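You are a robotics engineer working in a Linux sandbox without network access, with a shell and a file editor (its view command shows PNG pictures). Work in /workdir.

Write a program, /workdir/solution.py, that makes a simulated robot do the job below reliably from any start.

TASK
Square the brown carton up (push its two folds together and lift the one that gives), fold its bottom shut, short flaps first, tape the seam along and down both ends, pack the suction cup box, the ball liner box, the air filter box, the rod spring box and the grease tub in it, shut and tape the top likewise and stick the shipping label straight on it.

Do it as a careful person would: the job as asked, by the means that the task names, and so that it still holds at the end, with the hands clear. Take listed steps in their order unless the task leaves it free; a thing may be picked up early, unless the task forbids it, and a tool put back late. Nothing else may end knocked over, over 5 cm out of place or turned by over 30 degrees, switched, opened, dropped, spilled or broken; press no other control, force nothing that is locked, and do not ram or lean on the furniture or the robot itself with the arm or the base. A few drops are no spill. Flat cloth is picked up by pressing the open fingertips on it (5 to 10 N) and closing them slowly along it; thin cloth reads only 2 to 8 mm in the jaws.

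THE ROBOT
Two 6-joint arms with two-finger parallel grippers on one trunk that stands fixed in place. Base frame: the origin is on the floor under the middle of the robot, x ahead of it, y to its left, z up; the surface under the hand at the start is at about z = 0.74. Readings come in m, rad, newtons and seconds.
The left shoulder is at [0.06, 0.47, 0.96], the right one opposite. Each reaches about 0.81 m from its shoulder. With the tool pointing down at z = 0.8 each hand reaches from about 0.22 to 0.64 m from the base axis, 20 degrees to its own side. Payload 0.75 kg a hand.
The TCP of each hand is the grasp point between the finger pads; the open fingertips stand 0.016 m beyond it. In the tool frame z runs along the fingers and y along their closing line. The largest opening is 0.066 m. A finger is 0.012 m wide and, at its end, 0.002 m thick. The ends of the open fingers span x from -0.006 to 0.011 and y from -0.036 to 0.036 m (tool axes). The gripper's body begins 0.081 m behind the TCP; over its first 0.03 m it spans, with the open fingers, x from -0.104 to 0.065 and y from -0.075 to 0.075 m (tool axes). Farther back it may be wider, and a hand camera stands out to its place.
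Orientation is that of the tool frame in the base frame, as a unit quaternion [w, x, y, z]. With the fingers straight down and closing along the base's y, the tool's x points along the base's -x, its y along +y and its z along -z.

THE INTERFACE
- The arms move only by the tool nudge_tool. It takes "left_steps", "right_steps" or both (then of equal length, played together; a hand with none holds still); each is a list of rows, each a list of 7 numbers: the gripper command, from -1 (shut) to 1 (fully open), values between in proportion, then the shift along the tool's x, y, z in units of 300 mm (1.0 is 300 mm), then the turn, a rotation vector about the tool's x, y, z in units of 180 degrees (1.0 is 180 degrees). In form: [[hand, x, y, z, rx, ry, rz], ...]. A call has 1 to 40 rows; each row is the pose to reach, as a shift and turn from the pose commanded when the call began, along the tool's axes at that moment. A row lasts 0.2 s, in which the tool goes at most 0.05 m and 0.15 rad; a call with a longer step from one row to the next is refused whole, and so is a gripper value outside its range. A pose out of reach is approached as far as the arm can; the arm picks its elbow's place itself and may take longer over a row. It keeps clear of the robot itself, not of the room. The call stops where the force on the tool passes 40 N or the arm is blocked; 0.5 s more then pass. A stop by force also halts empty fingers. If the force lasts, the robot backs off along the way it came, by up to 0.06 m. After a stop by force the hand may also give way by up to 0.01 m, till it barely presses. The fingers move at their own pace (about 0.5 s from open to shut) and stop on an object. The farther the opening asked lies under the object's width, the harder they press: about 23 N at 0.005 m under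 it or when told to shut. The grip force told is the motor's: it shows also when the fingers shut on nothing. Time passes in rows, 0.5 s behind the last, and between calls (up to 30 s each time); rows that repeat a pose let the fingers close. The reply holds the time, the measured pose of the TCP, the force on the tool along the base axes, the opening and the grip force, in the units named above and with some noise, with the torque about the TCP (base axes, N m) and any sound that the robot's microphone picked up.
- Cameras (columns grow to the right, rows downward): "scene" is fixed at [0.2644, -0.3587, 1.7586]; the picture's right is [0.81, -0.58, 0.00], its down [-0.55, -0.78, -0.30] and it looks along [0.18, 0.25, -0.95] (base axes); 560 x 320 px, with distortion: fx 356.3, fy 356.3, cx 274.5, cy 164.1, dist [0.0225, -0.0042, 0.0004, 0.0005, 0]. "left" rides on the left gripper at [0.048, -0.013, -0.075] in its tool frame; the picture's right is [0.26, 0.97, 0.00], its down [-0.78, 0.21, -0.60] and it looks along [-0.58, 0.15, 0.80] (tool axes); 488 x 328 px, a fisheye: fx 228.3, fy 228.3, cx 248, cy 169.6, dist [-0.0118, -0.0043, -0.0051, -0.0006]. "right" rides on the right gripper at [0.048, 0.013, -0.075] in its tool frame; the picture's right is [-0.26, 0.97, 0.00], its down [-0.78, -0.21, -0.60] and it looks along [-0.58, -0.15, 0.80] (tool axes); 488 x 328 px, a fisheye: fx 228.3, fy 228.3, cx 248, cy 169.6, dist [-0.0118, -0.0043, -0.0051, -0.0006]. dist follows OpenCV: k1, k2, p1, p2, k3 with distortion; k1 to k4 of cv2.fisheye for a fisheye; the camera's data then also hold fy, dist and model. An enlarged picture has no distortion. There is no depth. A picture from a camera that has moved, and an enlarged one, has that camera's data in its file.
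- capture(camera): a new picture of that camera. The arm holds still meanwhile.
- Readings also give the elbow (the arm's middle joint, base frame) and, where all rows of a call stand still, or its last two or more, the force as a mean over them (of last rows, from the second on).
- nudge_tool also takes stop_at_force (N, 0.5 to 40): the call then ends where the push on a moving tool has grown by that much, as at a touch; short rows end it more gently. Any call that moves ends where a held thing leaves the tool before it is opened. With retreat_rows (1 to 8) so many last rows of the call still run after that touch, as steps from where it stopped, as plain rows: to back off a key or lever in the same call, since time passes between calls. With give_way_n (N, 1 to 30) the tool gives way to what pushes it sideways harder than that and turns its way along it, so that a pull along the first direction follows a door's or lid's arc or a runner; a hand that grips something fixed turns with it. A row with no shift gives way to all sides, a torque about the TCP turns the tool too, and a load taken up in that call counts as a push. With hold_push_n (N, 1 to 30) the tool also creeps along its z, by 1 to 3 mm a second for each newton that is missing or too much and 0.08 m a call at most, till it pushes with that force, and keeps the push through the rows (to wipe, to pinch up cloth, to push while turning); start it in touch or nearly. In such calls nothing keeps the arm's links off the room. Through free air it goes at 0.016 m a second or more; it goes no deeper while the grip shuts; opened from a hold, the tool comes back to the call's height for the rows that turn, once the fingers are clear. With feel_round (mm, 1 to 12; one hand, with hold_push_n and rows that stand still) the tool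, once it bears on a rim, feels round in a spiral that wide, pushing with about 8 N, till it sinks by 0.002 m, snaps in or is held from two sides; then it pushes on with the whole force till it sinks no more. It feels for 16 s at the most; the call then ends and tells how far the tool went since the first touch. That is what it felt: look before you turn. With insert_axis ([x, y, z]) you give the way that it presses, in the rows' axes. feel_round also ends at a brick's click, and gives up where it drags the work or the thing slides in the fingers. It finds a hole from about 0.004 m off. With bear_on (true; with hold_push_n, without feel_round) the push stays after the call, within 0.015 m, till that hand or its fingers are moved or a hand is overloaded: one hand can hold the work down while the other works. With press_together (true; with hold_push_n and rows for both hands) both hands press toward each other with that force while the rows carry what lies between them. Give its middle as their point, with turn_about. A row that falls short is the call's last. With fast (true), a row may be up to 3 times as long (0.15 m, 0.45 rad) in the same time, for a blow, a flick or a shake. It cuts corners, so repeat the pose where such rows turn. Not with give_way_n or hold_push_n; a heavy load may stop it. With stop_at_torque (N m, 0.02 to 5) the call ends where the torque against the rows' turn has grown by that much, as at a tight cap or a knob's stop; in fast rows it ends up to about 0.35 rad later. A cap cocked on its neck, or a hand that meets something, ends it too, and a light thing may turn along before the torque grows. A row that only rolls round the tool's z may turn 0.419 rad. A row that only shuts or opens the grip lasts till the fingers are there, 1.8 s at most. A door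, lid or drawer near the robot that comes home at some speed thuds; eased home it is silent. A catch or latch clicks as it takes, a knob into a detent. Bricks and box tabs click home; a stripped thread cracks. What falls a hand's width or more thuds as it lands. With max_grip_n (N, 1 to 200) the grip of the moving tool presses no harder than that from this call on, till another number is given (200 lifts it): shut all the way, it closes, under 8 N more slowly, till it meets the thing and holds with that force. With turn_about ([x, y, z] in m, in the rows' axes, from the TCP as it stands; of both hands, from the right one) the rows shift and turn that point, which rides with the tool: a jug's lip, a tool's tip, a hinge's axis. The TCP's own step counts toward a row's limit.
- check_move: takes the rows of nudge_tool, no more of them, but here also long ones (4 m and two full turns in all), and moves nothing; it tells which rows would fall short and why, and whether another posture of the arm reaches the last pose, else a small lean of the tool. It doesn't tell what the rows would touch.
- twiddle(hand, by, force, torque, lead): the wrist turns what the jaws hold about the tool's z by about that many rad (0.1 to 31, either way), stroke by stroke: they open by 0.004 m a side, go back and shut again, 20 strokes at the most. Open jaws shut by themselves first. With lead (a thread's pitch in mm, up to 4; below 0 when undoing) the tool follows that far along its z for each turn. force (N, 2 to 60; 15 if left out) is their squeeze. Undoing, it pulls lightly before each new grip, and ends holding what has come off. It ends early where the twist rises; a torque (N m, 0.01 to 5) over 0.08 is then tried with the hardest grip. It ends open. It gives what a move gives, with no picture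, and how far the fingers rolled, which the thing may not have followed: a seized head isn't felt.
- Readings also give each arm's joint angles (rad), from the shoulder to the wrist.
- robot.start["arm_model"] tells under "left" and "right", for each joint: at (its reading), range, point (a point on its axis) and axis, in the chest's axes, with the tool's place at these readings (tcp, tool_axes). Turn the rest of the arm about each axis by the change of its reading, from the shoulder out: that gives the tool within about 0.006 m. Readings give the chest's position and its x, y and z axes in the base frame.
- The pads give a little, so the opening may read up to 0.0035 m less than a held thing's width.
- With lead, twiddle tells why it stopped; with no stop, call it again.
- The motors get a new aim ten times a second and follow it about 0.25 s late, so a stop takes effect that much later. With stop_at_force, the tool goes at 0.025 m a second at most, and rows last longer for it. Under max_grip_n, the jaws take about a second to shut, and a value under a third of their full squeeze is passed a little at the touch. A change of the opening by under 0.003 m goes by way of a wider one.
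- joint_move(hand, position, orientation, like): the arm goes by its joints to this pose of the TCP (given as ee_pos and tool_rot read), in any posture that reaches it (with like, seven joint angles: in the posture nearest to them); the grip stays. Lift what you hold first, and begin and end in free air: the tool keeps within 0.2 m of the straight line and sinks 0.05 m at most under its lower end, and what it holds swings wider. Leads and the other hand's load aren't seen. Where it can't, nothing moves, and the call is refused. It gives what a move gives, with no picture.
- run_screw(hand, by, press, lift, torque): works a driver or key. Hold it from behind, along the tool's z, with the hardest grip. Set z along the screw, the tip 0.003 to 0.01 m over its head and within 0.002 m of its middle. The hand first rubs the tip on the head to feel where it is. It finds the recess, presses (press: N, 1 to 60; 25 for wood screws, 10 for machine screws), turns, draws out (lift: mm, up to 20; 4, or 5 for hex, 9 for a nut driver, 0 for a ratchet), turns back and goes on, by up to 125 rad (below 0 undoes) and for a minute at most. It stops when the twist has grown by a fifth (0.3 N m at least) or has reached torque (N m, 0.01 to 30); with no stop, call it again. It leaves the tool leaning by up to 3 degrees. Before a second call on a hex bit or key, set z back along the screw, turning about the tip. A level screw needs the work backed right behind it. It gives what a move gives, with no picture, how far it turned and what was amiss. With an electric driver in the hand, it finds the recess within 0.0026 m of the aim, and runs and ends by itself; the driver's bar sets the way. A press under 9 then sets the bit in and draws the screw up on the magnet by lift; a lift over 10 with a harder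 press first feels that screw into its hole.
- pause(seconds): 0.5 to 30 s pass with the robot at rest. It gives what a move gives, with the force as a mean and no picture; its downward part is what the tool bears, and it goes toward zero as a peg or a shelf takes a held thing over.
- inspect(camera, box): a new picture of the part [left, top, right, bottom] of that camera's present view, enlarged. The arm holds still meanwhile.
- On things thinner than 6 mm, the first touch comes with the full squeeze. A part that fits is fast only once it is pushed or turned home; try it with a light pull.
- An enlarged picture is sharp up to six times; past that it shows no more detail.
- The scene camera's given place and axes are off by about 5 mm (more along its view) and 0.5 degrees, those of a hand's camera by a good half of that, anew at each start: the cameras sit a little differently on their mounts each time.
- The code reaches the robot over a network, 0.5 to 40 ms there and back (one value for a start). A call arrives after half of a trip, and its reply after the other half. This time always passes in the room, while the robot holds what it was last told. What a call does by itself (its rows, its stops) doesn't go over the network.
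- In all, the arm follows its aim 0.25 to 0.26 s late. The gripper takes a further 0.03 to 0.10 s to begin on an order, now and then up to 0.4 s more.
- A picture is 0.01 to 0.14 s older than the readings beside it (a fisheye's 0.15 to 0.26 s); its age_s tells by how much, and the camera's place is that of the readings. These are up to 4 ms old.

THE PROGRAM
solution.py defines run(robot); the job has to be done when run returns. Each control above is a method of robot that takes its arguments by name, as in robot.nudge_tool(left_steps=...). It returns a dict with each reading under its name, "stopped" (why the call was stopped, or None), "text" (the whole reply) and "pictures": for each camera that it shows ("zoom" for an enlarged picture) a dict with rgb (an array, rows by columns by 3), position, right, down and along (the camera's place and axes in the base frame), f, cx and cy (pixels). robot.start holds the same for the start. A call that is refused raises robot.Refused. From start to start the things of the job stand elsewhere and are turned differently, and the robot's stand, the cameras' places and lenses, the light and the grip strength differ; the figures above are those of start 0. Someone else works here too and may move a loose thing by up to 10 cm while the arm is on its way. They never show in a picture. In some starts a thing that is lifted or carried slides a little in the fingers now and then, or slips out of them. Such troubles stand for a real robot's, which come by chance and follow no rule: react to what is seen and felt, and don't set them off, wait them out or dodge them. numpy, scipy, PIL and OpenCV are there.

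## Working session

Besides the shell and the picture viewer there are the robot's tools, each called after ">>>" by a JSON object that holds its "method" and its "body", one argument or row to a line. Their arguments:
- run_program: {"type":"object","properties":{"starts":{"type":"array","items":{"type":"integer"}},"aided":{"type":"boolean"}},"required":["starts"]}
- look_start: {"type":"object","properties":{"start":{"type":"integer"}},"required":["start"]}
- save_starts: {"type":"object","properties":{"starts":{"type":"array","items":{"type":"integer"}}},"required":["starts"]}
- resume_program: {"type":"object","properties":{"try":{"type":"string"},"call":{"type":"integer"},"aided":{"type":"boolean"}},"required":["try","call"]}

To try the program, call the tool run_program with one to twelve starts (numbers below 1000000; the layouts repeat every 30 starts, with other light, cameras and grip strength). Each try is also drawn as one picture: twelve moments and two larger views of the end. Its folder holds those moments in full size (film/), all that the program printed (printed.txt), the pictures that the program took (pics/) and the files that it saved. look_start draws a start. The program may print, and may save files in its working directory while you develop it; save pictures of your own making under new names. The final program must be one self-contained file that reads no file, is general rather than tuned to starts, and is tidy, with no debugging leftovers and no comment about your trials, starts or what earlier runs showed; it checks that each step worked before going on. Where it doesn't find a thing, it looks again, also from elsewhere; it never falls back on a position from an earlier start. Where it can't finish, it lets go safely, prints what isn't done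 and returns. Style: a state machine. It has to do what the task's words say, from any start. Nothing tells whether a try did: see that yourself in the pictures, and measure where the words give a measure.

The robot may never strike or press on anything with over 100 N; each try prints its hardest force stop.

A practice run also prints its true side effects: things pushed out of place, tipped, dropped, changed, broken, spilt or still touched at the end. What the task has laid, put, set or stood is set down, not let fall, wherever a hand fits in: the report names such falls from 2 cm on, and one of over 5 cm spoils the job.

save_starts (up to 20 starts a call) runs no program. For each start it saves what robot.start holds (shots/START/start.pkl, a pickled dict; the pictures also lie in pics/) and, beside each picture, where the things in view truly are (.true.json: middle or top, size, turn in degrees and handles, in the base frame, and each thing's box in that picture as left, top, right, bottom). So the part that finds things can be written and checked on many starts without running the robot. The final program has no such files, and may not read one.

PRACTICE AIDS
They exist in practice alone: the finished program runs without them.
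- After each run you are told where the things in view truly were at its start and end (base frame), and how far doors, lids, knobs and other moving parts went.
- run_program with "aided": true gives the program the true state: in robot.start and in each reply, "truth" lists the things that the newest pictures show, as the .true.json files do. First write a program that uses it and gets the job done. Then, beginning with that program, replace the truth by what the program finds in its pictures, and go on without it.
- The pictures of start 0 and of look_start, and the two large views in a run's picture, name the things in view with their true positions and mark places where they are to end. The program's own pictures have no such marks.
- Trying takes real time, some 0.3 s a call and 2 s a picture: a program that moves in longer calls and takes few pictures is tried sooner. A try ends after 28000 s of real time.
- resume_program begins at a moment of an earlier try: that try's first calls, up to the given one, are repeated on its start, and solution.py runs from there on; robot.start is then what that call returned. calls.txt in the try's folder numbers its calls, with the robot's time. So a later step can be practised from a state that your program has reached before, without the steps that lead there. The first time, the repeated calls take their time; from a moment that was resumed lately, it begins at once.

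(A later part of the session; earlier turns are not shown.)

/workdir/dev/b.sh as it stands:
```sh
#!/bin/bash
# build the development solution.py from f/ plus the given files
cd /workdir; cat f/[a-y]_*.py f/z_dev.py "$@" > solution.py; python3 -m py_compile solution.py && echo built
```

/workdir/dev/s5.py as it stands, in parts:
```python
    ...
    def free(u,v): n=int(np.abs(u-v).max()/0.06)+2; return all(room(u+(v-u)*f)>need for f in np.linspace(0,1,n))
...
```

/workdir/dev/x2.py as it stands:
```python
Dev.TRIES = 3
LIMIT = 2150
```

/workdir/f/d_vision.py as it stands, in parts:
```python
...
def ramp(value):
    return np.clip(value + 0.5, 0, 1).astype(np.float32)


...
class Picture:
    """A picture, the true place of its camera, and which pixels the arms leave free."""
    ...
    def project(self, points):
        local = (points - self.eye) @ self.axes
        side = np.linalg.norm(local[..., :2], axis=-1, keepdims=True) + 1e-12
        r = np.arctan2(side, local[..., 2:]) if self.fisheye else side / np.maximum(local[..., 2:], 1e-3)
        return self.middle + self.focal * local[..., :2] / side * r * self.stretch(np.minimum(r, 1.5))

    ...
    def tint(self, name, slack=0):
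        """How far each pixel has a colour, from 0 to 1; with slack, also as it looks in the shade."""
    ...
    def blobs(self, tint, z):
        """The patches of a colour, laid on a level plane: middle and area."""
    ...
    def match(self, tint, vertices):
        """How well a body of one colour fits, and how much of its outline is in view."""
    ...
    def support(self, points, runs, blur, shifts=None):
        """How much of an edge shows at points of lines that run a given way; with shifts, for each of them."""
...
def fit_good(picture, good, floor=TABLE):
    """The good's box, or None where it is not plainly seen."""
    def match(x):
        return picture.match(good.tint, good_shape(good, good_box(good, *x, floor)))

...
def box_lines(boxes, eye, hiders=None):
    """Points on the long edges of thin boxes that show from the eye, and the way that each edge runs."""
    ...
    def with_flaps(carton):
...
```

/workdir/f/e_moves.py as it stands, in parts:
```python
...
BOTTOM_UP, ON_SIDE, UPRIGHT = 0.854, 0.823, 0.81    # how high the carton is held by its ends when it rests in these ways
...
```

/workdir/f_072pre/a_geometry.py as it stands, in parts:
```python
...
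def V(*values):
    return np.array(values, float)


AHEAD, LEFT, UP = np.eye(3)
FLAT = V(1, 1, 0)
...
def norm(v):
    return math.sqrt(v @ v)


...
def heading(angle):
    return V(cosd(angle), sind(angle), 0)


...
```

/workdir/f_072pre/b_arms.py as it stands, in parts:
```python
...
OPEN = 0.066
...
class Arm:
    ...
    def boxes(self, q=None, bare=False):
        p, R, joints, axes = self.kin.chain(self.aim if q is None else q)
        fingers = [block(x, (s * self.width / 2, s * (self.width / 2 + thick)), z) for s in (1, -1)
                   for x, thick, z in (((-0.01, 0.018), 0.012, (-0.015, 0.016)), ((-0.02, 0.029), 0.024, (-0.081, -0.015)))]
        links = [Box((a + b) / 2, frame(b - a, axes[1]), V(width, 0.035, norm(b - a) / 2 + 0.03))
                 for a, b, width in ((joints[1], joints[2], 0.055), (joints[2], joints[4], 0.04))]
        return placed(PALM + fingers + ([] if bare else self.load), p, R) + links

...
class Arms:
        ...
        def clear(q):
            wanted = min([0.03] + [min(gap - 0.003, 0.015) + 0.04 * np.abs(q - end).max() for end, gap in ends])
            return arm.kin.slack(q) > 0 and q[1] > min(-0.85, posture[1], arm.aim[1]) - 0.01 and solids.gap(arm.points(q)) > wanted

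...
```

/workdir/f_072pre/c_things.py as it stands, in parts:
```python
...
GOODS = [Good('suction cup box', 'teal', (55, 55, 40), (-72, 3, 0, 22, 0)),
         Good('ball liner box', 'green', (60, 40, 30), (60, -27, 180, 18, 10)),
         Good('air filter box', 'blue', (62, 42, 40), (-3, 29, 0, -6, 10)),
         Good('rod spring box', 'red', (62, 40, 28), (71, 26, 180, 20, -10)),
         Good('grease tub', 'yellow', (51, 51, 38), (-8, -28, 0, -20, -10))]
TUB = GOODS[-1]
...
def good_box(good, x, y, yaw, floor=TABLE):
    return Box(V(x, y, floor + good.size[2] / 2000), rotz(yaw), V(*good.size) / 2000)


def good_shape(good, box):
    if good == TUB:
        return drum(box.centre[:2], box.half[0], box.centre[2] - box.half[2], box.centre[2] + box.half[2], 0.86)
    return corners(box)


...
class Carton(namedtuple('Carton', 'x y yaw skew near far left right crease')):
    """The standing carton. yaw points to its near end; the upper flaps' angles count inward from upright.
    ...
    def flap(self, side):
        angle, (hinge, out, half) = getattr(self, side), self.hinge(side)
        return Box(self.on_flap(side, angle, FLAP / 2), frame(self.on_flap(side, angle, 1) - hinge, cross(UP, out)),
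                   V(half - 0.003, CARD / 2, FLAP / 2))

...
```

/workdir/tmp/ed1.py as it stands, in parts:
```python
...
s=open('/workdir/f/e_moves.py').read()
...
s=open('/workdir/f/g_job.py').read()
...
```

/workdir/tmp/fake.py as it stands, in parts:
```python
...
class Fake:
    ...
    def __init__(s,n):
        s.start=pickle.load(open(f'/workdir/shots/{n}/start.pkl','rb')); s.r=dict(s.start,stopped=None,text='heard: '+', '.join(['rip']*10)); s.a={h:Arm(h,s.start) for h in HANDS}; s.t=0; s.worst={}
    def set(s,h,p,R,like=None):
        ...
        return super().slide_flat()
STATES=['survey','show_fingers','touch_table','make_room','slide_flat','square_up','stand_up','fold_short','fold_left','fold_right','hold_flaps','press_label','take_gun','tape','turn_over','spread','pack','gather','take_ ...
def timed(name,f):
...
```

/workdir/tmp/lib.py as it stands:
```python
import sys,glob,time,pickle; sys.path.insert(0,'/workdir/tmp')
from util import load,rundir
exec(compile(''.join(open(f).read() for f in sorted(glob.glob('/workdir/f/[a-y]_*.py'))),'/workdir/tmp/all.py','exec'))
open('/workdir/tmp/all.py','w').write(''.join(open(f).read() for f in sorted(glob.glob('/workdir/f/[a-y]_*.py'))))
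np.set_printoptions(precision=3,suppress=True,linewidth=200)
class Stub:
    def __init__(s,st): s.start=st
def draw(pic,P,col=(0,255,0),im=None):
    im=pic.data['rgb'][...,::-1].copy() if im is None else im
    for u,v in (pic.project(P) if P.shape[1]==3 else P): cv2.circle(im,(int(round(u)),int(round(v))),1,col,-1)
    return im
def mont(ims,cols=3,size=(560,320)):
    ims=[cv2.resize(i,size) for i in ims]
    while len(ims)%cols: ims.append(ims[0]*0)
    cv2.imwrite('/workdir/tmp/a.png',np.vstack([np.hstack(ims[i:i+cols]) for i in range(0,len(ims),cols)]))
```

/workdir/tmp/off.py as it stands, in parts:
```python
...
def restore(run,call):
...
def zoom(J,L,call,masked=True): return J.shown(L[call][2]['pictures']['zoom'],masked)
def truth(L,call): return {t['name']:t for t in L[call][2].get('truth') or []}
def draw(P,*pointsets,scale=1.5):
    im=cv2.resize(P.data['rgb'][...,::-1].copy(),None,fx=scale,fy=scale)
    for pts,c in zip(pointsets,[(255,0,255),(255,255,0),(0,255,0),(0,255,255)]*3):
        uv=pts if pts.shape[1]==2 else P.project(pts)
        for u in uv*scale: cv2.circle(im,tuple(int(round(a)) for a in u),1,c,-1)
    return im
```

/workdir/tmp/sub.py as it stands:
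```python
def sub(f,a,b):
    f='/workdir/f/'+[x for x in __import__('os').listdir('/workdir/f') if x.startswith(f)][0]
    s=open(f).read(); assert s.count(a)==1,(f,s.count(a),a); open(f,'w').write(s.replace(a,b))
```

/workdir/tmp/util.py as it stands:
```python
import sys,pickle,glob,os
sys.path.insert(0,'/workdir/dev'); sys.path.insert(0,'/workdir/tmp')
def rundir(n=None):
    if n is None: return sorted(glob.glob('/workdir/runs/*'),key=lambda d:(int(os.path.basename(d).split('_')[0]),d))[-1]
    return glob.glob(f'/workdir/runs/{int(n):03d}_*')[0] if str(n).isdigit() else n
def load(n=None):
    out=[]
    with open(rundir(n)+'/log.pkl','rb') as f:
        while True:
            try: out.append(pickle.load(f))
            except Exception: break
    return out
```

```bash
cd /workdir; cat runs/071_start16/out.txt | cut -c1-200 | head -40; ls runs/071_start16 runs/071_start16/pics; grep -n -v "^  " runs/071_start14/out.txt | cut -c1-160 | head -60
```

```text
== 0 survey t=0 cpu=0
  1 s L (331 359 1036) lag(0 -1 2) F(4 -2 3) w66 >> C(451 -116 823)56 CUP(341 56 760)-8/0 FILT(422 101 760)81/0 GREA(308 -30 759)0/0 LINE(523 191 755)-67/0 SHIP(641 153 815)-92/0 SPRI(405 203 754)-95/
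  2 s R (200 -470 1066) lag(0 -0 2) F(1 2 2) w66 >> GUN(491 -462 769)0/0
survey: the grease tub is not to be seen
  6 s R (330 -461 1061) lag(-0 -1 -3) F(-4 -1 -2) w66 
== 6 survey t=5 cpu=1
  7 s R (201 -470 1066) lag(0 0 2) F(2 1 2) w66 
survey: the grease tub is not to be seen
  11 s R (330 -461 1061) lag(-0 -1 -2) F(-3 -1 -3) w66 
== 11 survey t=8 cpu=1
  12 s R (201 -470 1066) lag(0 1 2) F(2 -0 4) w66 
survey: the grease tub is not to be seen
  16 s R (330 -461 1061) lag(-1 -1 -2) F(-4 -1 -3) w66 
Not done: the job stopped at "survey" on the carton's bottom.
== 16 end t=11 cpu=1
TRUE (array([ 0.451, -0.116,  0.823]), 56.0, 'bt0 bw178 bb0')
runs/071_start16:
calls.txt
ck_0.bin
ck_11.bin
ck_6.bin
film
film.png
log.pkl
out.txt
pics
printed.txt
solution.py

runs/071_start16/pics:
000_left.json
000_left.png
000_right.json
000_right.png
000_scene.json
000_scene.png
003_zoom.json
003_zoom.png
004_zoom.json
004_zoom.png
005_zoom.json
005_zoom.png
009_zoom.json
009_zoom.png
010_zoom.json
010_zoom.png
011_zoom.json
011_zoom.png
014_zoom.json
014_zoom.png
015_zoom.json
015_zoom.png
016_zoom.json
016_zoom.png
019_zoom.json
019_zoom.png
1:== 0 survey t=0 cpu=0
8:== 7 show_fingers t=4 cpu=2
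48:== 67 touch_table t=60 cpu=7
80:== 98 make_room t=100 cpu=10
112:make_room: stopped in row 4 (left hand): the held thing left the tool; the commanded pose is now the measured one
115:letting go: the left hand cannot reach [0.456 0.049 0.943]
118:== 131 make_room t=145 cpu=15
159:== 171 slide_flat t=197 cpu=22
167:== 178 make_room t=210 cpu=22
174:== 184 slide_flat t=216 cpu=24
182:== 191 make_room t=229 cpu=24
189:== 197 slide_flat t=235 cpu=25
190:== 197 square_up t=235 cpu=25
213:== 220 stand_up t=275 cpu=25
224:== 233 fold_short t=299 cpu=27
236:fold_short: a short flap did not stay folded
238:== 247 fold_short t=324 cpu=29
249:fold_short: a short flap did not stay folded
251:== 258 fold_short t=342 cpu=32
262:== 268 fold_left t=357 cpu=34
288:== 295 fold_right t=405 cpu=36
302:== 308 hold_flaps t=427 cpu=37
309:== 314 take_gun t=437 cpu=38
321:== 328 tape t=456 cpu=39
373:== 374 turn_over t=611 cpu=43
386:== 389 spread t=643 cpu=48
399:== 403 pack t=666 cpu=51
456:== 461 pack t=761 cpu=58
493:== 499 pack t=816 cpu=62
529:== 535 pack t=866 cpu=66
567:== 575 pack t=932 cpu=70
605:== 615 gather t=993 cpu=74
616:== 626 fold_short t=1013 cpu=77
629:== 640 fold_left t=1037 cpu=80
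654:== 666 fold_right t=1083 cpu=83
668:== 679 hold_flaps t=1106 cpu=84
675:== 685 take_gun t=1116 cpu=85
687:== 699 tape t=1135 cpu=86
740:== 746 take_label t=1287 cpu=90
751:== 759 lay_label t=1309 cpu=95
766:== 773 press_label t=1334 cpu=96
785:The carton is packed, taped and labelled.
786:== 794 end t=1366 cpu=98
787:TRUE (array([ 0.356, -0.069,  0.748]), 135.0, 'rt90 bt90 lt90')
```

```bash
cd /workdir; sed -n 96,116p runs/071_start14/out.txt | cut -c1-220; sed -n 224,262p runs/071_start14/out.txt | cut -c1-220; cd tmp; python3 - <<'EOF'
from off import *
ims=[cv2.imread(f'/workdir/runs/071_start16/pics/{n}_zoom.png') for n in ('003','004','005')]
print([i.shape for i in ims])
cv2.imwrite('a.png',np.vstack([cv2.resize(i,(896,512)) for i in ims[:2]]))
EOF
```

```text
  113 m L (284 140 829) lag(-2 4 -2) F(1 -0 -3) w53 
  114 m L (287 137 783) lag(0 1 2) F(1 -0 2) w53 >> CUP(292 135 781)-60/0
  115 m L (287 137 763) lag(1 1 2) F(-0 -0 1) w53 >> CUP(292 135 760)-60/0
  116 m L (287 137 762) lag(0 1 1) F(-1 1 1) w66 
  117 m L (287 137 831) lag(-0 1 0) F(0 0 -4) w66 
  118 s L (331 359 1035) lag(0 -1 1) F(4 -2 2) w66 
  119 SEE goods green(378 186)E(-5 3) blue(458 50)E(-2 4) red(494 162)E(-4 3) yellow(376 27)E(-3 2) teal(287 136)E(-5 1)
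  SHIFT air filter box left Grasp(turn=180, lean=0, roll=0) (568 200 760)
  121 s L (460 50 835) lag(-0 -0 3) F(-7 8 -1) w66 >> TEAL(386 360 791)-90/0
  122 m L (459 50 803) lag(-1 -0 1) F(-2 4 2) w62 
  123 HAND air filter box (-2 -3)
  124 m L (460 50 803) lag(-0 -0 1) F(-1 1 1) w62 
  125 m L (460 49 761) lag(1 1 -1) F(-3 5 1) w62 
  126 m L (460 50 760) lag(1 2 -2) F(6 -5 6) w41 
  STOP stopped in row 4 (left hand): the held thing left the tool; the commanded pose is now the measured one
  127 m L (458 50 827) lag(-0 -0 0) F(-2 1 1) w0 >> FILT(464 46 760)101/0
make_room: stopped in row 4 (left hand): the held thing left the tool; the commanded pose is now the measured one
  128 m L (460 47 832) lag(2 -2 5) F(-0 1 -3) w12 
  128 m L (460 47 832) lag(2 -2 5) F(-0 1 -3) w12 
letting go: the left hand cannot reach [0.456 0.049 0.943]
  130 s L (331 358 1035) lag(0 -1 1) F(3 -1 2) w12 >> TEAL(385 362 750)-91/0
== 233 fold_short t=299 cpu=27
  234 SEE carton (406 -116) yaw 101 skew 2 flaps [0. 0. 0. 0.] ERR (-1 3) 1.0 true rb-0 lb-0 rw91 lw91 lt-0 rt-0 bb0 fb0 q 0.60 cpu 0.8
  235 s L (374 45 1025) lag(1 1 -1) F(3 -1 -2) w66 
  237 s L (395 26 1028) lag(2 1 -0) F(-4 5 -2) w66 
  239 s R (449 -252 1027) lag(0 -1 -1) F(1 1 -2) w0 
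  240 m L (394 25 980) lag(1 0 2) F(1 -0 2) w0 | R (448 -251 978) lag(-1 0 0) F(1 0 2) w0 
  241 m L (417 -51 908) lag(6 0 10) F(2 -0 5) w0 | R (436 -178 903) lag(5 -3 5) F(2 -0 5) w0 >> lb103 rb110
  242 m L (410 -43 886) lag(2 -7 15) F(6 -9 4) w0 | R (433 -184 875) lag(-2 6 4) F(-0 2 5) w0 >> C(405 -115 916)101 lb126 rb138
  243 m L (409 -47 947) lag(0 -2 -2) F(5 -8 -1) w0 | R (432 -181 949) lag(-0 1 -1) F(-0 1 -3) w0 >> lb67 rb72
  244 m L (403 -23 1023) lag(-0 -1 -2) F(-1 -1 -3) w0 | R (437 -204 1024) lag(-0 1 -2) F(0 1 -2) w0 
  245 s R (331 -460 1066) lag(1 0 2) F(4 0 3) w0 
  246 SEE carton (403 -113) yaw 101 skew 1 flaps [69.  2.  0.  0.] ERR (-1 2) 1.1 true lb67 bb0 fb0 lw90 bw90 rb72 lt-0 rw90 q 0.68 cpu 1.2
fold_short: a short flap did not stay folded
  247 s L (331 359 1035) lag(1 -1 1) F(2 -3 1) w0 
== 247 fold_short t=324 cpu=29
  248 SEE carton (403 -113) yaw 101 skew 1 flaps [69.  2.  0.  0.] ERR (-1 2) 1.0 true rb72 rw90 fb0 rt-0 q 0.58 cpu 0.7
  249 s L (390 27 1028) lag(-1 0 -1) F(-3 4 -2) w0 
  250 s R (444 -247 1027) lag(-1 -1 -1) F(-5 -1 -2) w0 
  251 m L (392 25 980) lag(0 -1 2) F(1 -1 1) w0 | R (444 -245 979) lag(-0 0 0) F(1 0 3) w0 
  252 m L (410 -49 905) lag(3 -1 7) F(1 -1 4) w0 | R (432 -173 900) lag(2 -1 3) F(0 -1 4) w0 >> lb106 rb112
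  253 m L (405 -41 886) lag(1 -8 15) F(6 -11 3) w0 | R (431 -179 875) lag(-2 8 4) F(-0 3 4) w0 >> C(404 -113 916)101 lb126 rb136
  254 m L (402 -42 947) lag(-3 -1 -3) F(5 -7 1) w0 | R (429 -178 948) lag(-2 -0 -1) F(1 0 -3) w0 >> lb70 rb76
  255 m L (400 -21 1022) lag(-1 -2 -4) F(-0 -1 -3) w0 | R (435 -200 1025) lag(-0 1 -1) F(-0 1 -3) w0 
  256 s R (331 -459 1066) lag(1 1 2) F(3 0 2) w0 
  257 SEE carton (402 -111) yaw 101 skew 0 flaps [73.  2.  0.  0.] ERR (-1 1) 0.3 true lb70 bb0 fb0 lw89 bw91 rb76 lt-0 rw89 q 0.68 cpu 1.2
fold_short: a short flap did not stay folded
  258 s L (331 358 1035) lag(0 -1 1) F(3 -2 2) w0 
== 258 fold_short t=342 cpu=32
  259 SEE carton (402 -111) yaw 101 skew -0 flaps [73.  2.  0.  0.] ERR (-1 1) 0.4 true rb76 rw89 fb0 rt-0 q 0.59 cpu 0.7
  260 s L (389 29 1028) lag(-1 1 -0) F(-3 5 -1) w0 
  261 s R (443 -244 1028) lag(-1 -1 -1) F(-6 -2 -2) w0 
  262 m L (389 28 980) lag(-0 -0 2) F(1 -1 3) w0 | R (444 -242 979) lag(-0 1 0) F(0 -1 1) w0 
  263 m L (407 -47 904) lag(3 -1 7) F(0 -1 3) w0 | R (432 -170 901) lag(3 -1 4) F(2 -0 4) w0 >> lb107 rb111
  264 m L (402 -39 886) lag(1 -8 15) F(6 -10 6) w0 | R (432 -177 875) lag(-1 8 4) F(1 4 6) w0 >> C(402 -109 916)101 lb126 lw89 rb136
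  265 m L (401 -40 948) lag(-1 -0 -2) F(4 -7 0) w0 | R (429 -175 948) lag(-1 0 -1) F(-0 0 -3) w0 >> lb73 rb78
  266 m L (398 -19 1023) lag(-1 -2 -3) F(1 -1 -3) w0 | R (434 -197 1024) lag(-1 2 -2) F(-0 1 -3) w0 
  267 s R (331 -459 1066) lag(0 1 2) F(4 0 3) w0 
  268 SEE carton (400 -109) yaw 102 skew -1 flaps [75. 76.  0.  0.] ERR (-1 0) 0.5 true lb73 bb0 fb0 lw88 bw92 rb78 lt-0 rw88 q 0.68 cpu 1.4
== 268 fold_left t=357 cpu=34
[(318, 560, 3), (318, 560, 3), (318, 560, 3)]
```

View /workdir/tmp/a.png

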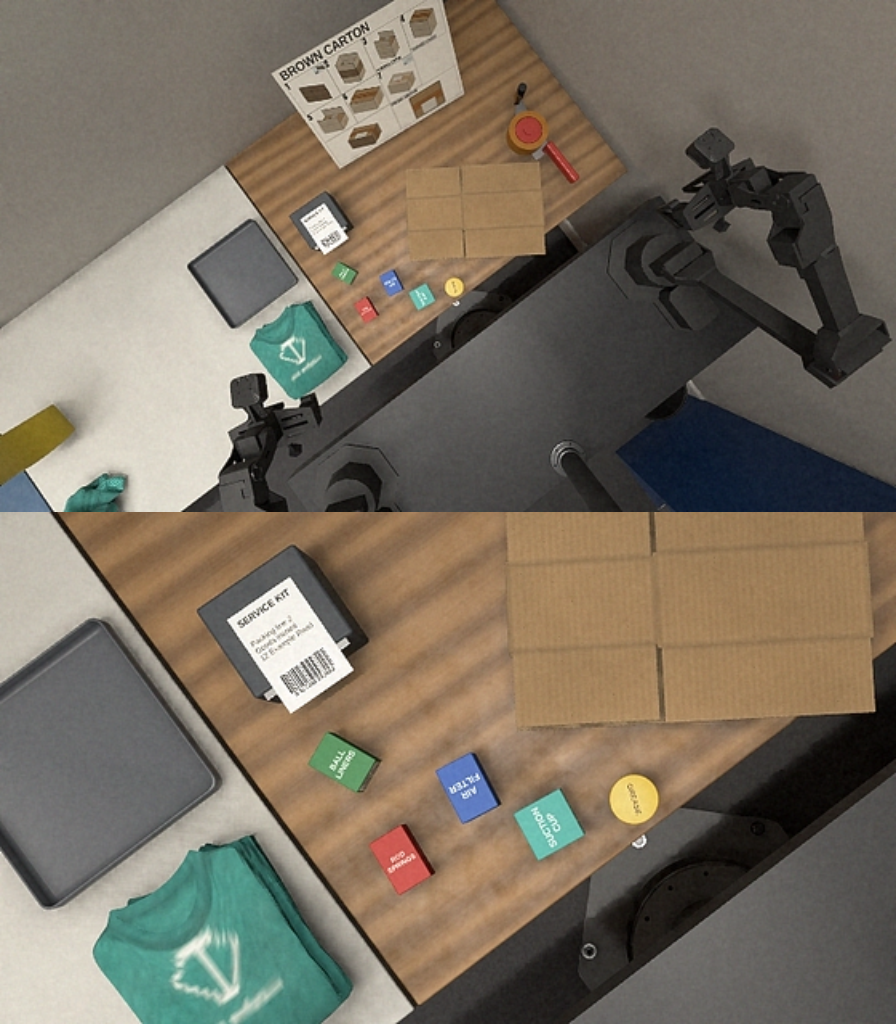

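```bash
cd /workdir/tmp; cat > i4.py <<'EOF'
from off import *
J,L=restore('071_start16',4)
P=zoom(J,L,4)
uv=P.project(V(0.308,-0.03,0.778)); print(uv)
x,y=uv.astype(int)
for d in ((0,0),(8,0),(-8,3),(0,10),(25,-15),(-5,-30)):
    c=P.colour[y+d[1],x+d[0]]; print(d,P.rgb[y+d[1],x+d[0]].round(),round(math.degrees(math.atan2(c[2],c[1]))),round(math.hypot(c[1],c[2]),2),P.tint('yellow')[y+d[1],x+d[0]],P.free[y+d[1],x+d[0]])
print(P.blobs('yellow',0.765))
print(P.match('yellow',good_shape(TUB,good_box(TUB,0.308,-0.03,0))))
# all starts: tub lid colour and wood colour
import json
for d in sorted(glob.glob('/workdir/shots/*'),key=lambda s:int(s.split('/')[-1])):
    st=pickle.load(open(d+'/start.pkl','rb')); P=Picture(st['pictures']['scene'],np.eye(3),np.zeros(3))
    T={t['name']:t for t in (lambda j:j if isinstance(j,list) else j.get('things',[]))(json.load(open(glob.glob(d+'/pics/*scene.true.json')[0])))}
    if 'grease tub' not in T: continue
    uv=P.project(V(*T['grease tub']['centre'])+UP*0.019+np.array([heading(a)*0.012 for a in range(0,360,45)]))
    c=np.median(np.array([P.colour[int(v),int(u)] for u,v in uv]),0)
    uv=P.project(np.array([V(x,y,0.74) for x in np.arange(0.35,0.6,0.02) for y in np.arange(-0.1,0.15,0.02)])); uv=uv[(uv>0).all(1)&(uv<P.size-1).all(1)]
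    w=np.median(np.array([P.colour[int(v),int(u)] for u,v in uv]),0)
    print(d.split('/')[-1],round(math.degrees(math.atan2(c[2],c[1]))),round(math.hypot(c[1],c[2]),2),'wood',round(math.degrees(math.atan2(w[2],w[1]))),round(math.hypot(w[1],w[2]),2),end=' | ')
J,L=restore('071_start14',246); P=zoom(J,L,246)
c=Carton(0.403,-0.113,101,1,69,72,0,0,0.922)
for a in range(0,80,4):
    o=c._replace(far=a); pts,runs=box_lines([o.flap('far')],P.eye,o.boxes()); print(a,len(pts),round(float((P.support(pts,runs,0.9)-0.15).sum()),1),end='; ')
cv2.imwrite('a.png',np.vstack([draw(P,box_lines(c.boxes(),P.eye)[0]),draw(P)]))
EOF
python3 i4.py
```

```text
[394.198 178.815]
(0, 0) [221. 195. 118.] 76 0.49 0.0 1.0
(8, 0) [237. 209. 113.] 78 0.6 1.0 1.0
(-8, 3) [246. 220. 127.] 78 0.53 0.05347389 1.0
(0, 10) [241. 215. 126.] 78 0.52 0.0030152798 1.0
(25, -15) [146. 119.  93.] 50 0.3 0.0 1.0
(-5, -30) [162. 132. 103.] 49 0.3 0.0 1.0
[(array([ 0.307, -0.048]), 0.0006316891246796586)]
(np.float32(0.28852654), np.float32(1.0))
0 80 0.84 wood 51 0.24 | 1 80 0.98 wood 57 0.32 | 2 82 0.71 wood 61 0.27 | 3 79 0.93 wood 54 0.32 | 4 82 0.96 wood 53 0.28 | 5 81 1.11 wood 61 0.19 | 6 87 0.06 wood 58 0.36 | 7 77 0.73 wood 55 0.32 | 8 83 0.97 wood 64 0.27 | 9 75 0.4 wood 51 0.28 | 10 81 1.05 wood 48 0.29 | 11 69 0.62 wood 56 0.34 | 12 80 1.0 wood 58 0.38 | 13 81 0.85 wood 56 0.27 | 14 82 0.83 wood 59 0.28 | 15 79 0.81 wood 53 0.33 | 16 75 0.57 wood 52 0.33 | 17 134 0.04 wood 57 0.26 | 18 76 0.31 wood 58 0.36 | 19 78 0.83 wood 54 0.32 | 20 80 0.67 wood 56 0.26 | 21 70 0.7 wood 55 0.39 | 22 82 0.88 wood 58 0.32 | 23 77 0.83 wood 43 0.1 | 24 81 0.83 wood 52 0.29 | 25 81 0.81 wood 55 0.25 | 26 80 1.16 wood 53 0.35 | 27 77 0.86 wood 55 0.39 | 28 83 0.84 wood 59 0.31 | 29 79 0.68 wood 82 0.06 | 0 91 23.9; 4 84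 26.8; 8 77 12.7; 12 74 8.3; 16 73 7.0; 20 73 6.2; 24 72 6.1; 28 72 5.5; 32 72 5.7; 36 71 6.3; 40 70 7.2; 44 69 7.7; 48 69 8.5; 52 69 9.0; 56 68 9.4; 60 67 11.1; 64 67 23.2; 68 66 37.5; 72 65 42.7; 76 65 35.2; 
```

View /workdir/tmp/a.png

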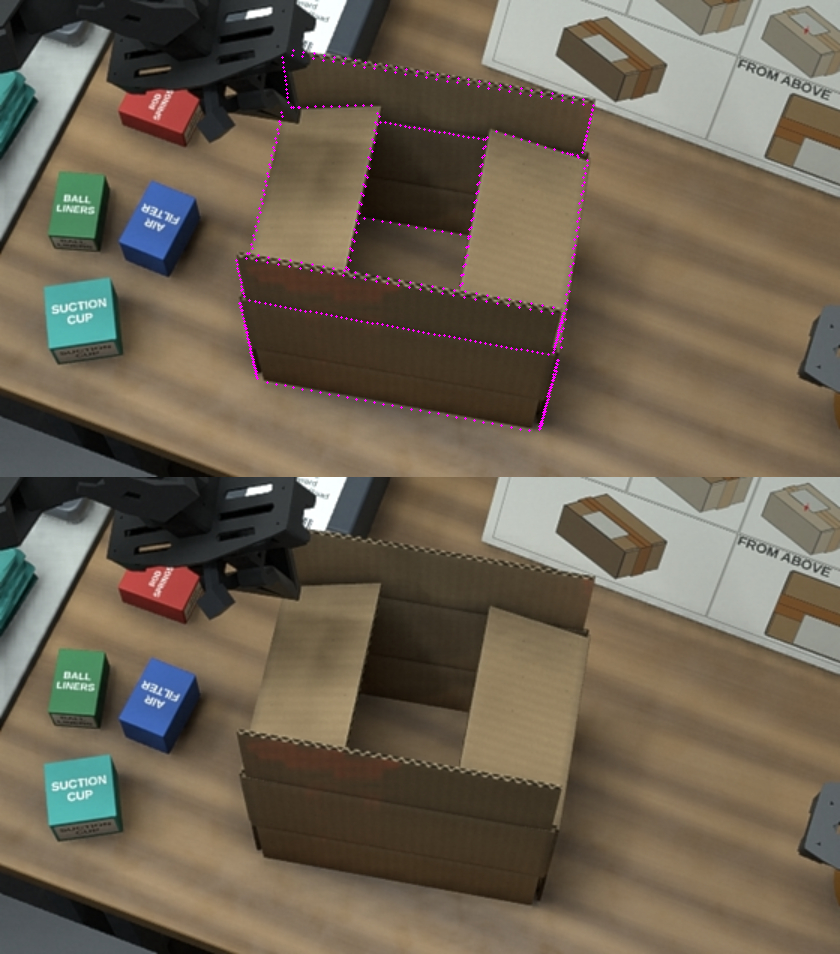

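```bash
cd /workdir/tmp; grep -n "brown" ../f/[a-y]_*.py; cat > ed6.py <<'EOF'
from sub import sub
sub('d_',"""'tape': (58, 24, 0.66), 'brown': (55, 24, 0.15)}""","""'tape': (58, 24, 0.66)}""")
sub('d_',"""                level = ramp((tolerance + slack - off) / 8) * ramp((strength - least) / 0.2)
            if name not in ('dark', 'brown'):""","""                glare = np.interp(self.rgb.max(2), (180, 250), (1, 1 if name == 'tape' else 0.6))
                level = ramp((tolerance + slack - off) / 8) * ramp((strength - least * glare) / 0.2)
            if name != 'dark':""")
sub('d_','return carton if quality > least else None','return with_flaps(carton) if quality > least else None')
EOF
cat > i5.py <<'EOF'
from off import *
import re
err={g.tint:[] for g in GOODS}; miss=[]
for d in sorted(glob.glob('/workdir/runs/07[01]_start*')):
    run=d.split('/')[-1]
    ks=[int(l.split()[0]) for l in open(d+'/out.txt') if 'SEE goods' in l][:3:2] or [4]
    for k in ks:
        J,L=restore(run,k)
        while 'zoom' not in (L[k][2].get('pictures') or {}): k-=1
        P=zoom(J,L,k); T=truth(L,k)
        for g in GOODS:
            if g.name in T:
                b=fit_good(P,g)
                if b is None: miss.append((run,k,g.tint))
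                else: err[g.tint].append(norm((b.centre-T[g.name]['centre'])*FLAT)*1000)
    _=globals()['_logs'].clear()
print({k:(len(v),round(np.mean(v),1),round(max(v),1)) for k,v in err.items()}); print(miss)
EOF
python3 i5.py; python3 ed6.py; python3 i5.py; sed -i "s/'turn_over'/'bring_round','lay_on_side','set_upright'/; s/\['rip'\]\*10/['rip']*4/" fake.py; (python3 fake.py 3 12 0 > fa.txt 2>&1 &  python3 fake.py 16 5 19 > fb.txt 2>&1; wait); cat fa.txt fb.txt
```

```text
../f/d_vision.py:7:         'yellow': (82, 11, 0.62), 'tape': (58, 24, 0.66), 'brown': (55, 24, 0.15)}
../f/d_vision.py:83:            if name not in ('dark', 'brown'):
--- 3 The carton is packed, taped and labelled.
   t 1200 red:l0/0 yellow:r-30/0 blue:r-42/0 slide[0 2]-15 way(0, 55) way(0, 55) green:l0/0 blue:l0/0 red:l0/0 way(0, 55) way(0, 55) lab(0, -1, -1) | cpu {'make_room': 5, 'tape': 4, 'pack': 10} 33
    square_up.goods.l=-5 set_upright.goods.l=-1 set_upright.gun.r=-3 fold_leftT.room.l=-1
--- 12 The carton is packed, taped and labelled.
   t 1228 green:r30/0 blue:l15/0 red:r0/0 slide[-2  2]0 way(0, 55) way(0, 55) teal:l0/0 blue:l0/0 yellow:l0/0 way(0, 55) way(0, 55) lab(30, 1, 1) | cpu {'show_fingers': 3, 'make_room': 6, 'tape': 5, 'pack': 7} 34
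    fold_leftT.room.l=-1 take_labelT.feeder.l=3
--- 0 The carton is packed, taped and labelled.
   t 1190 blue:l-15/0 slide[-3  0]-10 way(0, 55) way(0, 55) teal:l0/0 green:l0/0 blue:l15/0 red:l0/0 yellow:l0/0 way(0, 55) way(0, 55) lab(0, -1, -1) | cpu {'show_fingers': 4, 'make_room': 3, 'tape': 4, 'pack': 11} 35
    fold_leftT.room.l=-1
--- 16 The carton is packed, taped and labelled.
   t 1189 teal:l0/0 yellow:r0/0 slide[-6  2]25 way(0, 55) way(0, 55) teal:l0/0 green:l0/0 blue:l0/0 red:l0/0 way(0, 55) way(0, 55) lab(0, -1, -1) | cpu {'make_room': 8, 'tape': 4, 'pack': 9} 34
    square_up.goods.l=-8 set_upright.gun.r=-3 fold_leftT.room.l=-1
--- 5 The carton is packed, taped and labelled.
   t 1180 teal:l0/0 yellow:r-30/0 way(0, 55) way(0, 55) teal:l0/0 green:l0/0 blue:l-42/0 red:l0/0 way(0, 55) way(0, 55) lab(0, -1, -1) | cpu {'show_fingers': 4, 'make_room': 8, 'tape': 4, 'pack': 9} 38
    fold_leftT.room.l=-1
--- 19 The carton is packed, taped and labelled.
   t 1190 slide[-4  0]0 way(0, 55) way(0, 55) teal:l0/0 green:l0/0 blue:l0/0 red:l15/0 yellow:l0/0 way(0, 55) way(0, 55) lab(0, -1, -1) | cpu {'show_fingers': 3, 'tape': 4, 'pack': 11} 33
    square_up.goods.l=-3 fold_leftT.room.l=-1Traceback (most recent call last):
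  File "/workdir/tmp/i5.py", line 16, in <module>
    _=globals()['_logs'].clear()
      ~~~~~~~~~^^^^^^^^^
KeyError: '_logs'
Traceback (most recent call last):
  File "/workdir/tmp/i5.py", line 16, in <module>
    _=globals()['_logs'].clear()
      ~~~~~~~~~^^^^^^^^^
KeyError: '_logs'
```

```bash
cd /workdir/tmp; cat > ed7.py <<'EOF'
from sub import sub
sub('e_',"""        for sign, axis, turn, cone, opening in ((-1, t, tilt, 30, OPEN), (1, heading(min(yaw, 110)), 0.15 * tilt - 12, 27, 0)):
""","""        right = heading(min(yaw, 70 + yaw / 3)), 0.15 * tilt - 12, np.interp(z, (UPRIGHT, ON_SIDE), (33, 27)), 0
        for sign, axis, turn, cone, opening in ((-1, t, tilt, 30, OPEN), (1, *right)):
""")
EOF
python3 ed7.py; python3 i3.py | head -10; sed -i "s/_=globals()\['_logs'\].clear()/sys.modules['off']._logs.clear()/" i5.py; python3 i5.py; cd ..; cp f/d_vision.py /tmp/dv.py; cp f_072pre/d_vision.py f/; (cd tmp; python3 i5.py); cp /tmp/dv.py f/d_vision.py; cd tmp; python3 fake.py 3 16; python3 h9.py 0 5 11 19 2>&1 | cut -c1-200 | tail -20
```

```text
   0.385 -0.15 145  l- 0.14/ 19 r+ 0.31/ 99  l:-------- r+ 0.31/ 99
   0.4 -0.15 150  l- 0.14/ 19 r+ 0.22/ 99  l:-------- r+ 0.22/ 99
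   0.43 -0.155 146  l- 0.12/ 27 r+ 0.14/ 99  l:-------- r+ 0.14/ 99
   0.43 -0.19 155  l- 0.11/ 20 r+ 0.04/ 99  l:-------- r+ 0.04/ 99
   0.36 -0.117 139  l- 0.18/ 19 r+ 0.36/ 99  l:-------- r+ 0.36/ 99
   0.322 -0.08 134  l- 0.22/ 19 r+ 0.36/ 99  l:-------- r+ 0.36/ 99
   0.35 -0.17 152  l- 0.15/ 19 r+ 0.36/ 99  l:-------- r+ 0.36/ 99
   0.46 -0.17 150  l- 0.09/ 39 r:--------  l:-------- r:--------
side  l- 0.24/ 47 r- 0.43/ 64
up  l- 0.14/ 37 r+ 0.12/ 59
{'teal': (43, np.float64(6.5), 23.7), 'green': (43, np.float64(6.8), 21.8), 'blue': (43, np.float64(7.2), 22.3), 'red': (43, np.float64(6.8), 22.3), 'yellow': (43, np.float64(7.0), 23.1)}
[]
{'teal': (43, np.float64(6.5), 23.7), 'green': (43, np.float64(6.8), 21.8), 'blue': (43, np.float64(7.1), 22.3), 'red': (43, np.float64(6.8), 22.3), 'yellow': (42, np.float64(7.1), 23.1)}
[('071_start16', 4, 'yellow')]
--- 3 The carton is packed, taped and labelled.
   t 1206 red:l0/0 yellow:r-30/0 blue:r-42/0 slide[0 2]-15 way(0, 55) way(0, 55) green:l0/0 blue:l0/0 red:l0/0 way(0, 55) way(0, 55) lab(0, -1, -1) | cpu {'show_fingers': 4, 'make_room': 5, 'tape': 4, 'pack': 11} 36
    square_up.goods.l=-5 set_upright.goods.l=-1 fold_leftT.room.l=-1
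--- 16 The carton is packed, taped and labelled.
   t 1195 teal:l0/0 yellow:r0/0 slide[-6  2]25 way(0, 55) way(0, 55) teal:l0/0 green:l0/0 blue:l0/0 red:l0/0 way(0, 55) way(0, 55) lab(0, -1, -1) | cpu {'show_fingers': 3, 'make_room': 8, 'tape': 4, 'pack': 10} 38
    square_up.goods.l=-8 fold_leftT.room.l=-1
0 [ 0.26 -0.36  1.76] [9, 9] [1.6 0.9 0.9 1. ] cpu 0.4 travel 36
5 [ 0.19 -0.46  1.78] [9, 9] [1.6 0.9 0.8 0.9] cpu 0.4 travel 33
11 [ 0.11 -0.44  2.09] [9, 9] [1.5 0.9 1.  1.1] cpu 0.4 travel 37
19 [ 0.12 -0.01  2.11] [9, 9] [1.7 1.1 1.8 1.9] cpu 0.4 travel 39
```

```bash
cd /workdir/tmp; python3 - <<'EOF'
from sub import sub
sub('e_','min(yaw, 70 + yaw / 3)','min(yaw, 78 + yaw / 4)')
EOF
python3 i3.py | head -10; cd ..; dev/b.sh dev/x2.py; cp -r f f_072
```

```text
   0.385 -0.15 145  l- 0.14/ 19 r+ 0.36/ 99  l:-------- r+ 0.36/ 99
   0.4 -0.15 150  l- 0.14/ 19 r+ 0.27/ 99  l:-------- r+ 0.27/ 99
   0.43 -0.155 146  l- 0.12/ 27 r+ 0.20/ 99  l:-------- r+ 0.20/ 99
   0.43 -0.19 155  l- 0.11/ 20 r+ 0.12/ 99  l:-------- r+ 0.12/ 99
   0.36 -0.117 139  l- 0.18/ 19 r+ 0.36/ 99  l:-------- r+ 0.36/ 99
   0.322 -0.08 134  l- 0.22/ 19 r+ 0.36/ 99  l:-------- r+ 0.36/ 99
   0.35 -0.17 152  l- 0.15/ 19 r+ 0.36/ 99  l:-------- r+ 0.36/ 99
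   0.46 -0.17 150  l- 0.09/ 39 r:--------  l:-------- r:--------
side  l- 0.24/ 47 r- 0.43/ 64
up  l- 0.14/ 37 r- 0.23/ 59
built
```

>>> {"method": "run_program", "body": {
  "starts": [0,5,6,8,11,16,19,23,1,7,15,20],
  "aided": true
}}

```text
start 0: the program ran to its end; ended at 1225 s after 738 calls; force stops 0; side effects: none; picture: runs/072_start0/film.png
truly, at the start (base frame, m): brown carton middle [0.368, -0.184, 0.742], turned -77.0 degrees; suction cup box middle [0.286, 0.066, 0.76], turned 102.0 degrees; brown carton inside top [0.324, -0.194, 0.823], turned -77.0 degrees; ball liner box middle [0.487, 0.131, 0.755], turned -11.0 degrees; air filter box middle [0.465, 0.04, 0.76], turned 176.0 degrees; rod spring box middle [0.396, 0.134, 0.754], turned -55.0 degrees; grease tub middle [0.309, 0.17, 0.759], turned 70.0 degrees; shipping label middle [0.617, 0.084, 0.815], turned -76.0 degrees; brown carton left bottom flap middle [0.275, -0.169, 0.748], turned to 0.0 degrees (shut 90.0, open 0.0); brown carton left wall middle [0.36, -0.15, 0.748], turned to 2.0 degrees (shut 90.0, open 0.0); brown carton front bottom flap middle [0.279, -0.204, 0.742], turned to 0.0 degrees (shut 90.0, open 0.0); brown carton left top flap middle [0.446, -0.131, 0.748], turned to 0.0 degrees (shut 90.0, open 0.0); folded teal t-shirt middle [0.386, 0.36, 0.791], turned -90.0 degrees; folded teal t-shirt middle [0.387, 0.355, 0.771], turned -89.0 degrees; brown carton front top flap middle [0.457, -0.164, 0.742], turned to 0.0 degrees (shut 90.0, open 0.0); folded teal t-shirt middle [0.385, 0.362, 0.75], turned -91.0 degrees
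truly, at the end (base frame, m): brown carton middle [0.468, -0.094, 0.792], turned -45.0 degrees; grease tub middle [0.439, -0.136, 0.762], turned 174.0 degrees; shipping label middle [0.448, -0.132, 0.845], turned -135.0 degrees; folded teal t-shirt middle [0.386, 0.36, 0.791], turned -90.0 degrees; folded teal t-shirt middle [0.387, 0.355, 0.771], turned -89.0 degrees; folded teal t-shirt middle [0.385, 0.362, 0.75], turned -91.0 degrees; brown carton back top flap middle [0.387, -0.186, 0.843], turned to 90.0 degrees (shut 90.0, open 0.0); red tape gun middle [0.51, -0.505, 0.769], turned 28.0 degrees; brown carton right top flap middle [0.466, -0.209, 0.839], turned to 90.0 degrees (shut 90.0, open 0.0); brown carton back wall middle [0.358, -0.215, 0.792], turned to 92.4 degrees (shut 90.0, open 0.0); brown carton right wall middle [0.496, -0.236, 0.792], turned to 87.6 degrees (shut 90.0, open 0.0); brown carton front top flap middle [0.44, -0.123, 0.843], turned to 90.3 degrees (shut 90.0, open 0.0); brown carton left top flap middle [0.36, -0.1, 0.839], turned to 90.0 degrees (shut 90.0, open 0.0); grey cloth tray middle [0.645, 0.37, 0.752], turned -90.0 degrees
truly, parts that move: brown carton left bottom flap turns from 90 (shut) to 0 (open) degrees: 0 at the start, -0.1 to 126.7 on the way, 89.7 at the end; brown carton left wall turns from 90 (shut) to 0 (open) degrees: 2 at the start, 2 to 135 on the way, 87.6 at the end; brown carton front bottom flap turns from 90 (shut) to 0 (open) degrees: 0 at the start, -1.2 to 90.3 on the way, 90 at the end; brown carton left top flap turns from 90 (shut) to 0 (open) degrees: 0 at the start, -0.1 to 125.8 on the way, 90 at the end; brown carton front top flap turns from 90 (shut) to 0 (open) degrees: 0 at the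 start, -114.1 to 90.3 on the way, 90.3 at the end; brown carton back bottom flap turns from 90 (shut) to 0 (open) degrees: 0 at the start, -0.8 to 90.3 on the way, 90 at the end; brown carton back wall turns from 90 (shut) to 0 (open) degrees: 178 at the start, 45 to 178 on the way, 92.4 at the end; brown carton back top flap turns from 90 (shut) to 0 (open) degrees: 0 at the start, -132.9 to 90.3 on the way, 90 at the end

start 5: the program ran to its end; ended at 712 s after 447 calls; force stops 0; side effects: none; picture: runs/072_start5/film.png
truly, at the start (base frame, m): brown carton middle [0.371, -0.15, 0.742], turned -86.0 degrees; suction cup box middle [0.354, 0.047, 0.76], turned -158.0 degrees; brown carton inside top [0.326, -0.154, 0.823], turned -86.0 degrees; ball liner box middle [0.289, 0.16, 0.755], turned 68.0 degrees; air filter box middle [0.505, 0.054, 0.76], turned -159.0 degrees; rod spring box middle [0.494, 0.175, 0.754], turned -60.0 degrees; grease tub middle [0.562, -0.071, 0.759], turned -166.0 degrees; shipping label middle [0.635, 0.11, 0.815], turned -86.0 degrees; brown carton left bottom flap middle [0.281, -0.122, 0.748], turned to 0.0 degrees (shut 90.0, open 0.0); brown carton left wall middle [0.368, -0.115, 0.748], turned to 2.0 degrees (shut 90.0, open 0.0); brown carton front bottom flap middle [0.28, -0.157, 0.742], turned to 0.0 degrees (shut 90.0, open 0.0); brown carton back bottom flap middle [0.292, -0.317, 0.751], turned to 0.0 degrees (shut 90.0, open 0.0); brown carton left top flap middle [0.455, -0.108, 0.748], turned to 0.0 degrees (shut 90.0, open 0.0); brown carton back wall middle [0.383, -0.309, 0.751], turned to 178.0 degrees (shut 90.0, open 0.0); brown carton front top flap middle [0.462,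 -0.143, 0.742], turned to 0.0 degrees (shut 90.0, open 0.0); folded teal t-shirt middle [0.386, 0.36, 0.791], turned -90.0 degrees
truly, at the end (base frame, m): brown carton middle [0.477, -0.107, 0.792], turned -54.0 degrees; suction cup box middle [0.452, -0.217, 0.767], turned 126.0 degrees; brown carton inside top [0.411, -0.155, 0.748], turned -54.0 degrees; ball liner box middle [0.405, -0.101, 0.762], turned -143.0 degrees; air filter box middle [0.505, 0.054, 0.76], turned -159.0 degrees; rod spring box middle [0.494, 0.175, 0.754], turned -60.0 degrees; grease tub middle [0.627, -0.259, 0.759], turned 165.0 degrees; shipping label middle [0.635, 0.11, 0.815], turned -86.0 degrees; folded teal t-shirt middle [0.386, 0.36, 0.791], turned -90.0 degrees; folded teal t-shirt middle [0.387, 0.355, 0.771], turned -89.0 degrees; folded teal t-shirt middle [0.385, 0.362, 0.75], turned -91.0 degrees; brown carton back top flap middle [0.317, -0.23, 0.858], turned to -68.7 degrees (shut 90.0, open 0.0); brown carton right top flap middle [0.481, -0.252, 0.88], turned to -0.0 degrees (shut 90.0, open 0.0); red tape gun middle [0.505, -0.488, 0.769], turned 10.0 degrees; brown carton back wall middle [0.348, -0.208, 0.792], turned to 92.0 degrees (shut 90.0, open 0.0); brown carton right wall middle [0.481, -0.252, 0.792], turned to 88.0 degrees (shut 90.0, open 0.0)
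truly, parts that move: brown carton left bottom flap turns from 90 (shut) to 0 (open) degrees: 0 at the start, 0 to 126 on the way, 89.8 at the end; brown carton left wall turns from 90 (shut) to 0 (open) degrees: 2 at the start, 2 to 135 on the way, 88 at the end; brown carton front bottom flap turns from 90 (shut) to 0 (open) degrees: 0 at the start, -0.6 to 90.3 on the way, 90.1 at the end; brown carton back bottom flap turns from 90 (shut) to 0 (open) degrees: 0 at the start, -0.2 to 90.3 on the way, 90 at the end; brown carton left top flap turns from 90 (shut) to 0 (open) degrees: 0 at the start, 0 to 0 on the way, -0 at the end; brown carton back wall turns from 90 (shut) to 0 (open) degrees: 178 at the start, 45 to 178 on the way, 92 at the end; brown carton front top flap turns from 90 (shut) to 0 (open) degrees: 0 at the start, -112.2 to 2.6 on the way, -58.2 at the end; brown carton back top flap turns from 90 (shut) to 0 (open) degrees: 0 at the start, -132.2 to 2.3 on the way, -68.7 at the end

start 6: the program ran to its end; ended at 954 s after 607 calls; force stops 0; side effects: none; picture: runs/072_start6/film.png
truly, at the start (base frame, m): suction cup box middle [0.546, 0.22, 0.76], turned 160.0 degrees; brown carton inside top [0.415, -0.095, 0.823], turned -90.0 degrees; ball liner box middle [0.303, 0.182, 0.755], turned -16.0 degrees; air filter box middle [0.418, 0.071, 0.76], turned -157.0 degrees; rod spring box middle [0.516, 0.072, 0.754], turned 59.0 degrees; grease tub middle [0.426, 0.177, 0.759], turned 98.0 degrees; shipping label middle [0.64, 0.14, 0.815], turned -90.0 degrees; folded teal t-shirt middle [0.436, 0.41, 0.791], turned -90.0 degrees; brown carton left bottom flap middle [0.373, -0.06, 0.748], turned to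 0.0 degrees (shut 90.0, open 0.0); brown carton front bottom flap middle [0.369, -0.095, 0.742], turned to 0.0 degrees (shut 90.0, open 0.0); folded teal t-shirt middle [0.437, 0.405, 0.771], turned -89.0 degrees; folded teal t-shirt middle [0.435, 0.412, 0.75], turned -91.0 degrees; brown carton left wall middle [0.46, -0.06, 0.748], turned to 2.0 degrees (shut 90.0, open 0.0); brown carton back bottom flap middle [0.369, -0.255, 0.751], turned to 0.0 degrees (shut 90.0, open 0.0); label feeder middle [0.666, 0.14, 0.777], turned -90.0 degrees; brown carton back wall middle [0.46, -0.255, 0.751], turned to 178.0 degrees (shut 90.0, open 0.0)
truly, at the end (base frame, m): brown carton middle [0.47, -0.108, 0.792], turned -54.0 degrees; suction cup box middle [0.447, -0.222, 0.767], turned 35.0 degrees; brown carton inside top [0.404, -0.156, 0.748], turned -54.0 degrees; ball liner box middle [0.399, -0.094, 0.762], turned 36.0 degrees; air filter box middle [0.379, -0.18, 0.764], turned -145.0 degrees; rod spring box middle [0.343, -0.119, 0.761], turned -145.0 degrees; grease tub middle [0.398, 0.097, 0.759], turned 69.0 degrees; shipping label middle [0.64, 0.14, 0.815], turned -90.0 degrees; folded teal t-shirt middle [0.436, 0.41, 0.791], turned -90.0 degrees; folded teal t-shirt middle [0.437, 0.405, 0.771], turned -89.0 degrees; brown carton back top flap middle [0.311, -0.231, 0.858], turned to -67.9 degrees (shut 90.0, open 0.0); brown carton right top flap middle [0.474, -0.253, 0.88], turned to 0.0 degrees (shut 90.0, open 0.0); red tape gun middle [0.492, -0.481, 0.769], turned 10.0 degrees; brown carton back wall middle [0.341, -0.209, 0.792], turned to 92.3 degrees (shut 90.0, open 0.0); brown carton right wall middle [0.474, -0.253, 0.792], turned to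 87.7 degrees (shut 90.0, open 0.0); brown carton right bottom flap middle [0.449, -0.221, 0.745], turned to 89.8 degrees (shut 90.0, open 0.0)
truly, parts that move: brown carton left bottom flap turns from 90 (shut) to 0 (open) degrees: 0 at the start, 0 to 126.2 on the way, 89.8 at the end; brown carton front bottom flap turns from 90 (shut) to 0 (open) degrees: 0 at the start, -1 to 90.3 on the way, 90.1 at the end; brown carton left wall turns from 90 (shut) to 0 (open) degrees: 2 at the start, 2 to 135 on the way, 87.7 at the end; brown carton back bottom flap turns from 90 (shut) to 0 (open) degrees: 0 at the start, -0.4 to 90.3 on the way, 90 at the end; brown carton back wall turns from 90 (shut) to 0 (open) degrees: 178 at the start, 45 to 178 on the way, 92.3 at the end; brown carton left top flap turns from 90 (shut) to 0 (open) degrees: 0 at the start, 0 to 0 on the way, -0 at the end; brown carton front top flap turns from 90 (shut) to 0 (open) degrees: 0 at the start, -115.7 to 3.8 on the way, -59.8 at the end; brown carton back top flap turns from 90 (shut) to 0 (open) degrees: 0 at the start, -131 to 3.2 on the way, -67.9 at the end

start 8: the program ran to its end; ended at 1075 s after 666 calls; force stops 0; side effects: none; picture: runs/072_start8/film.png
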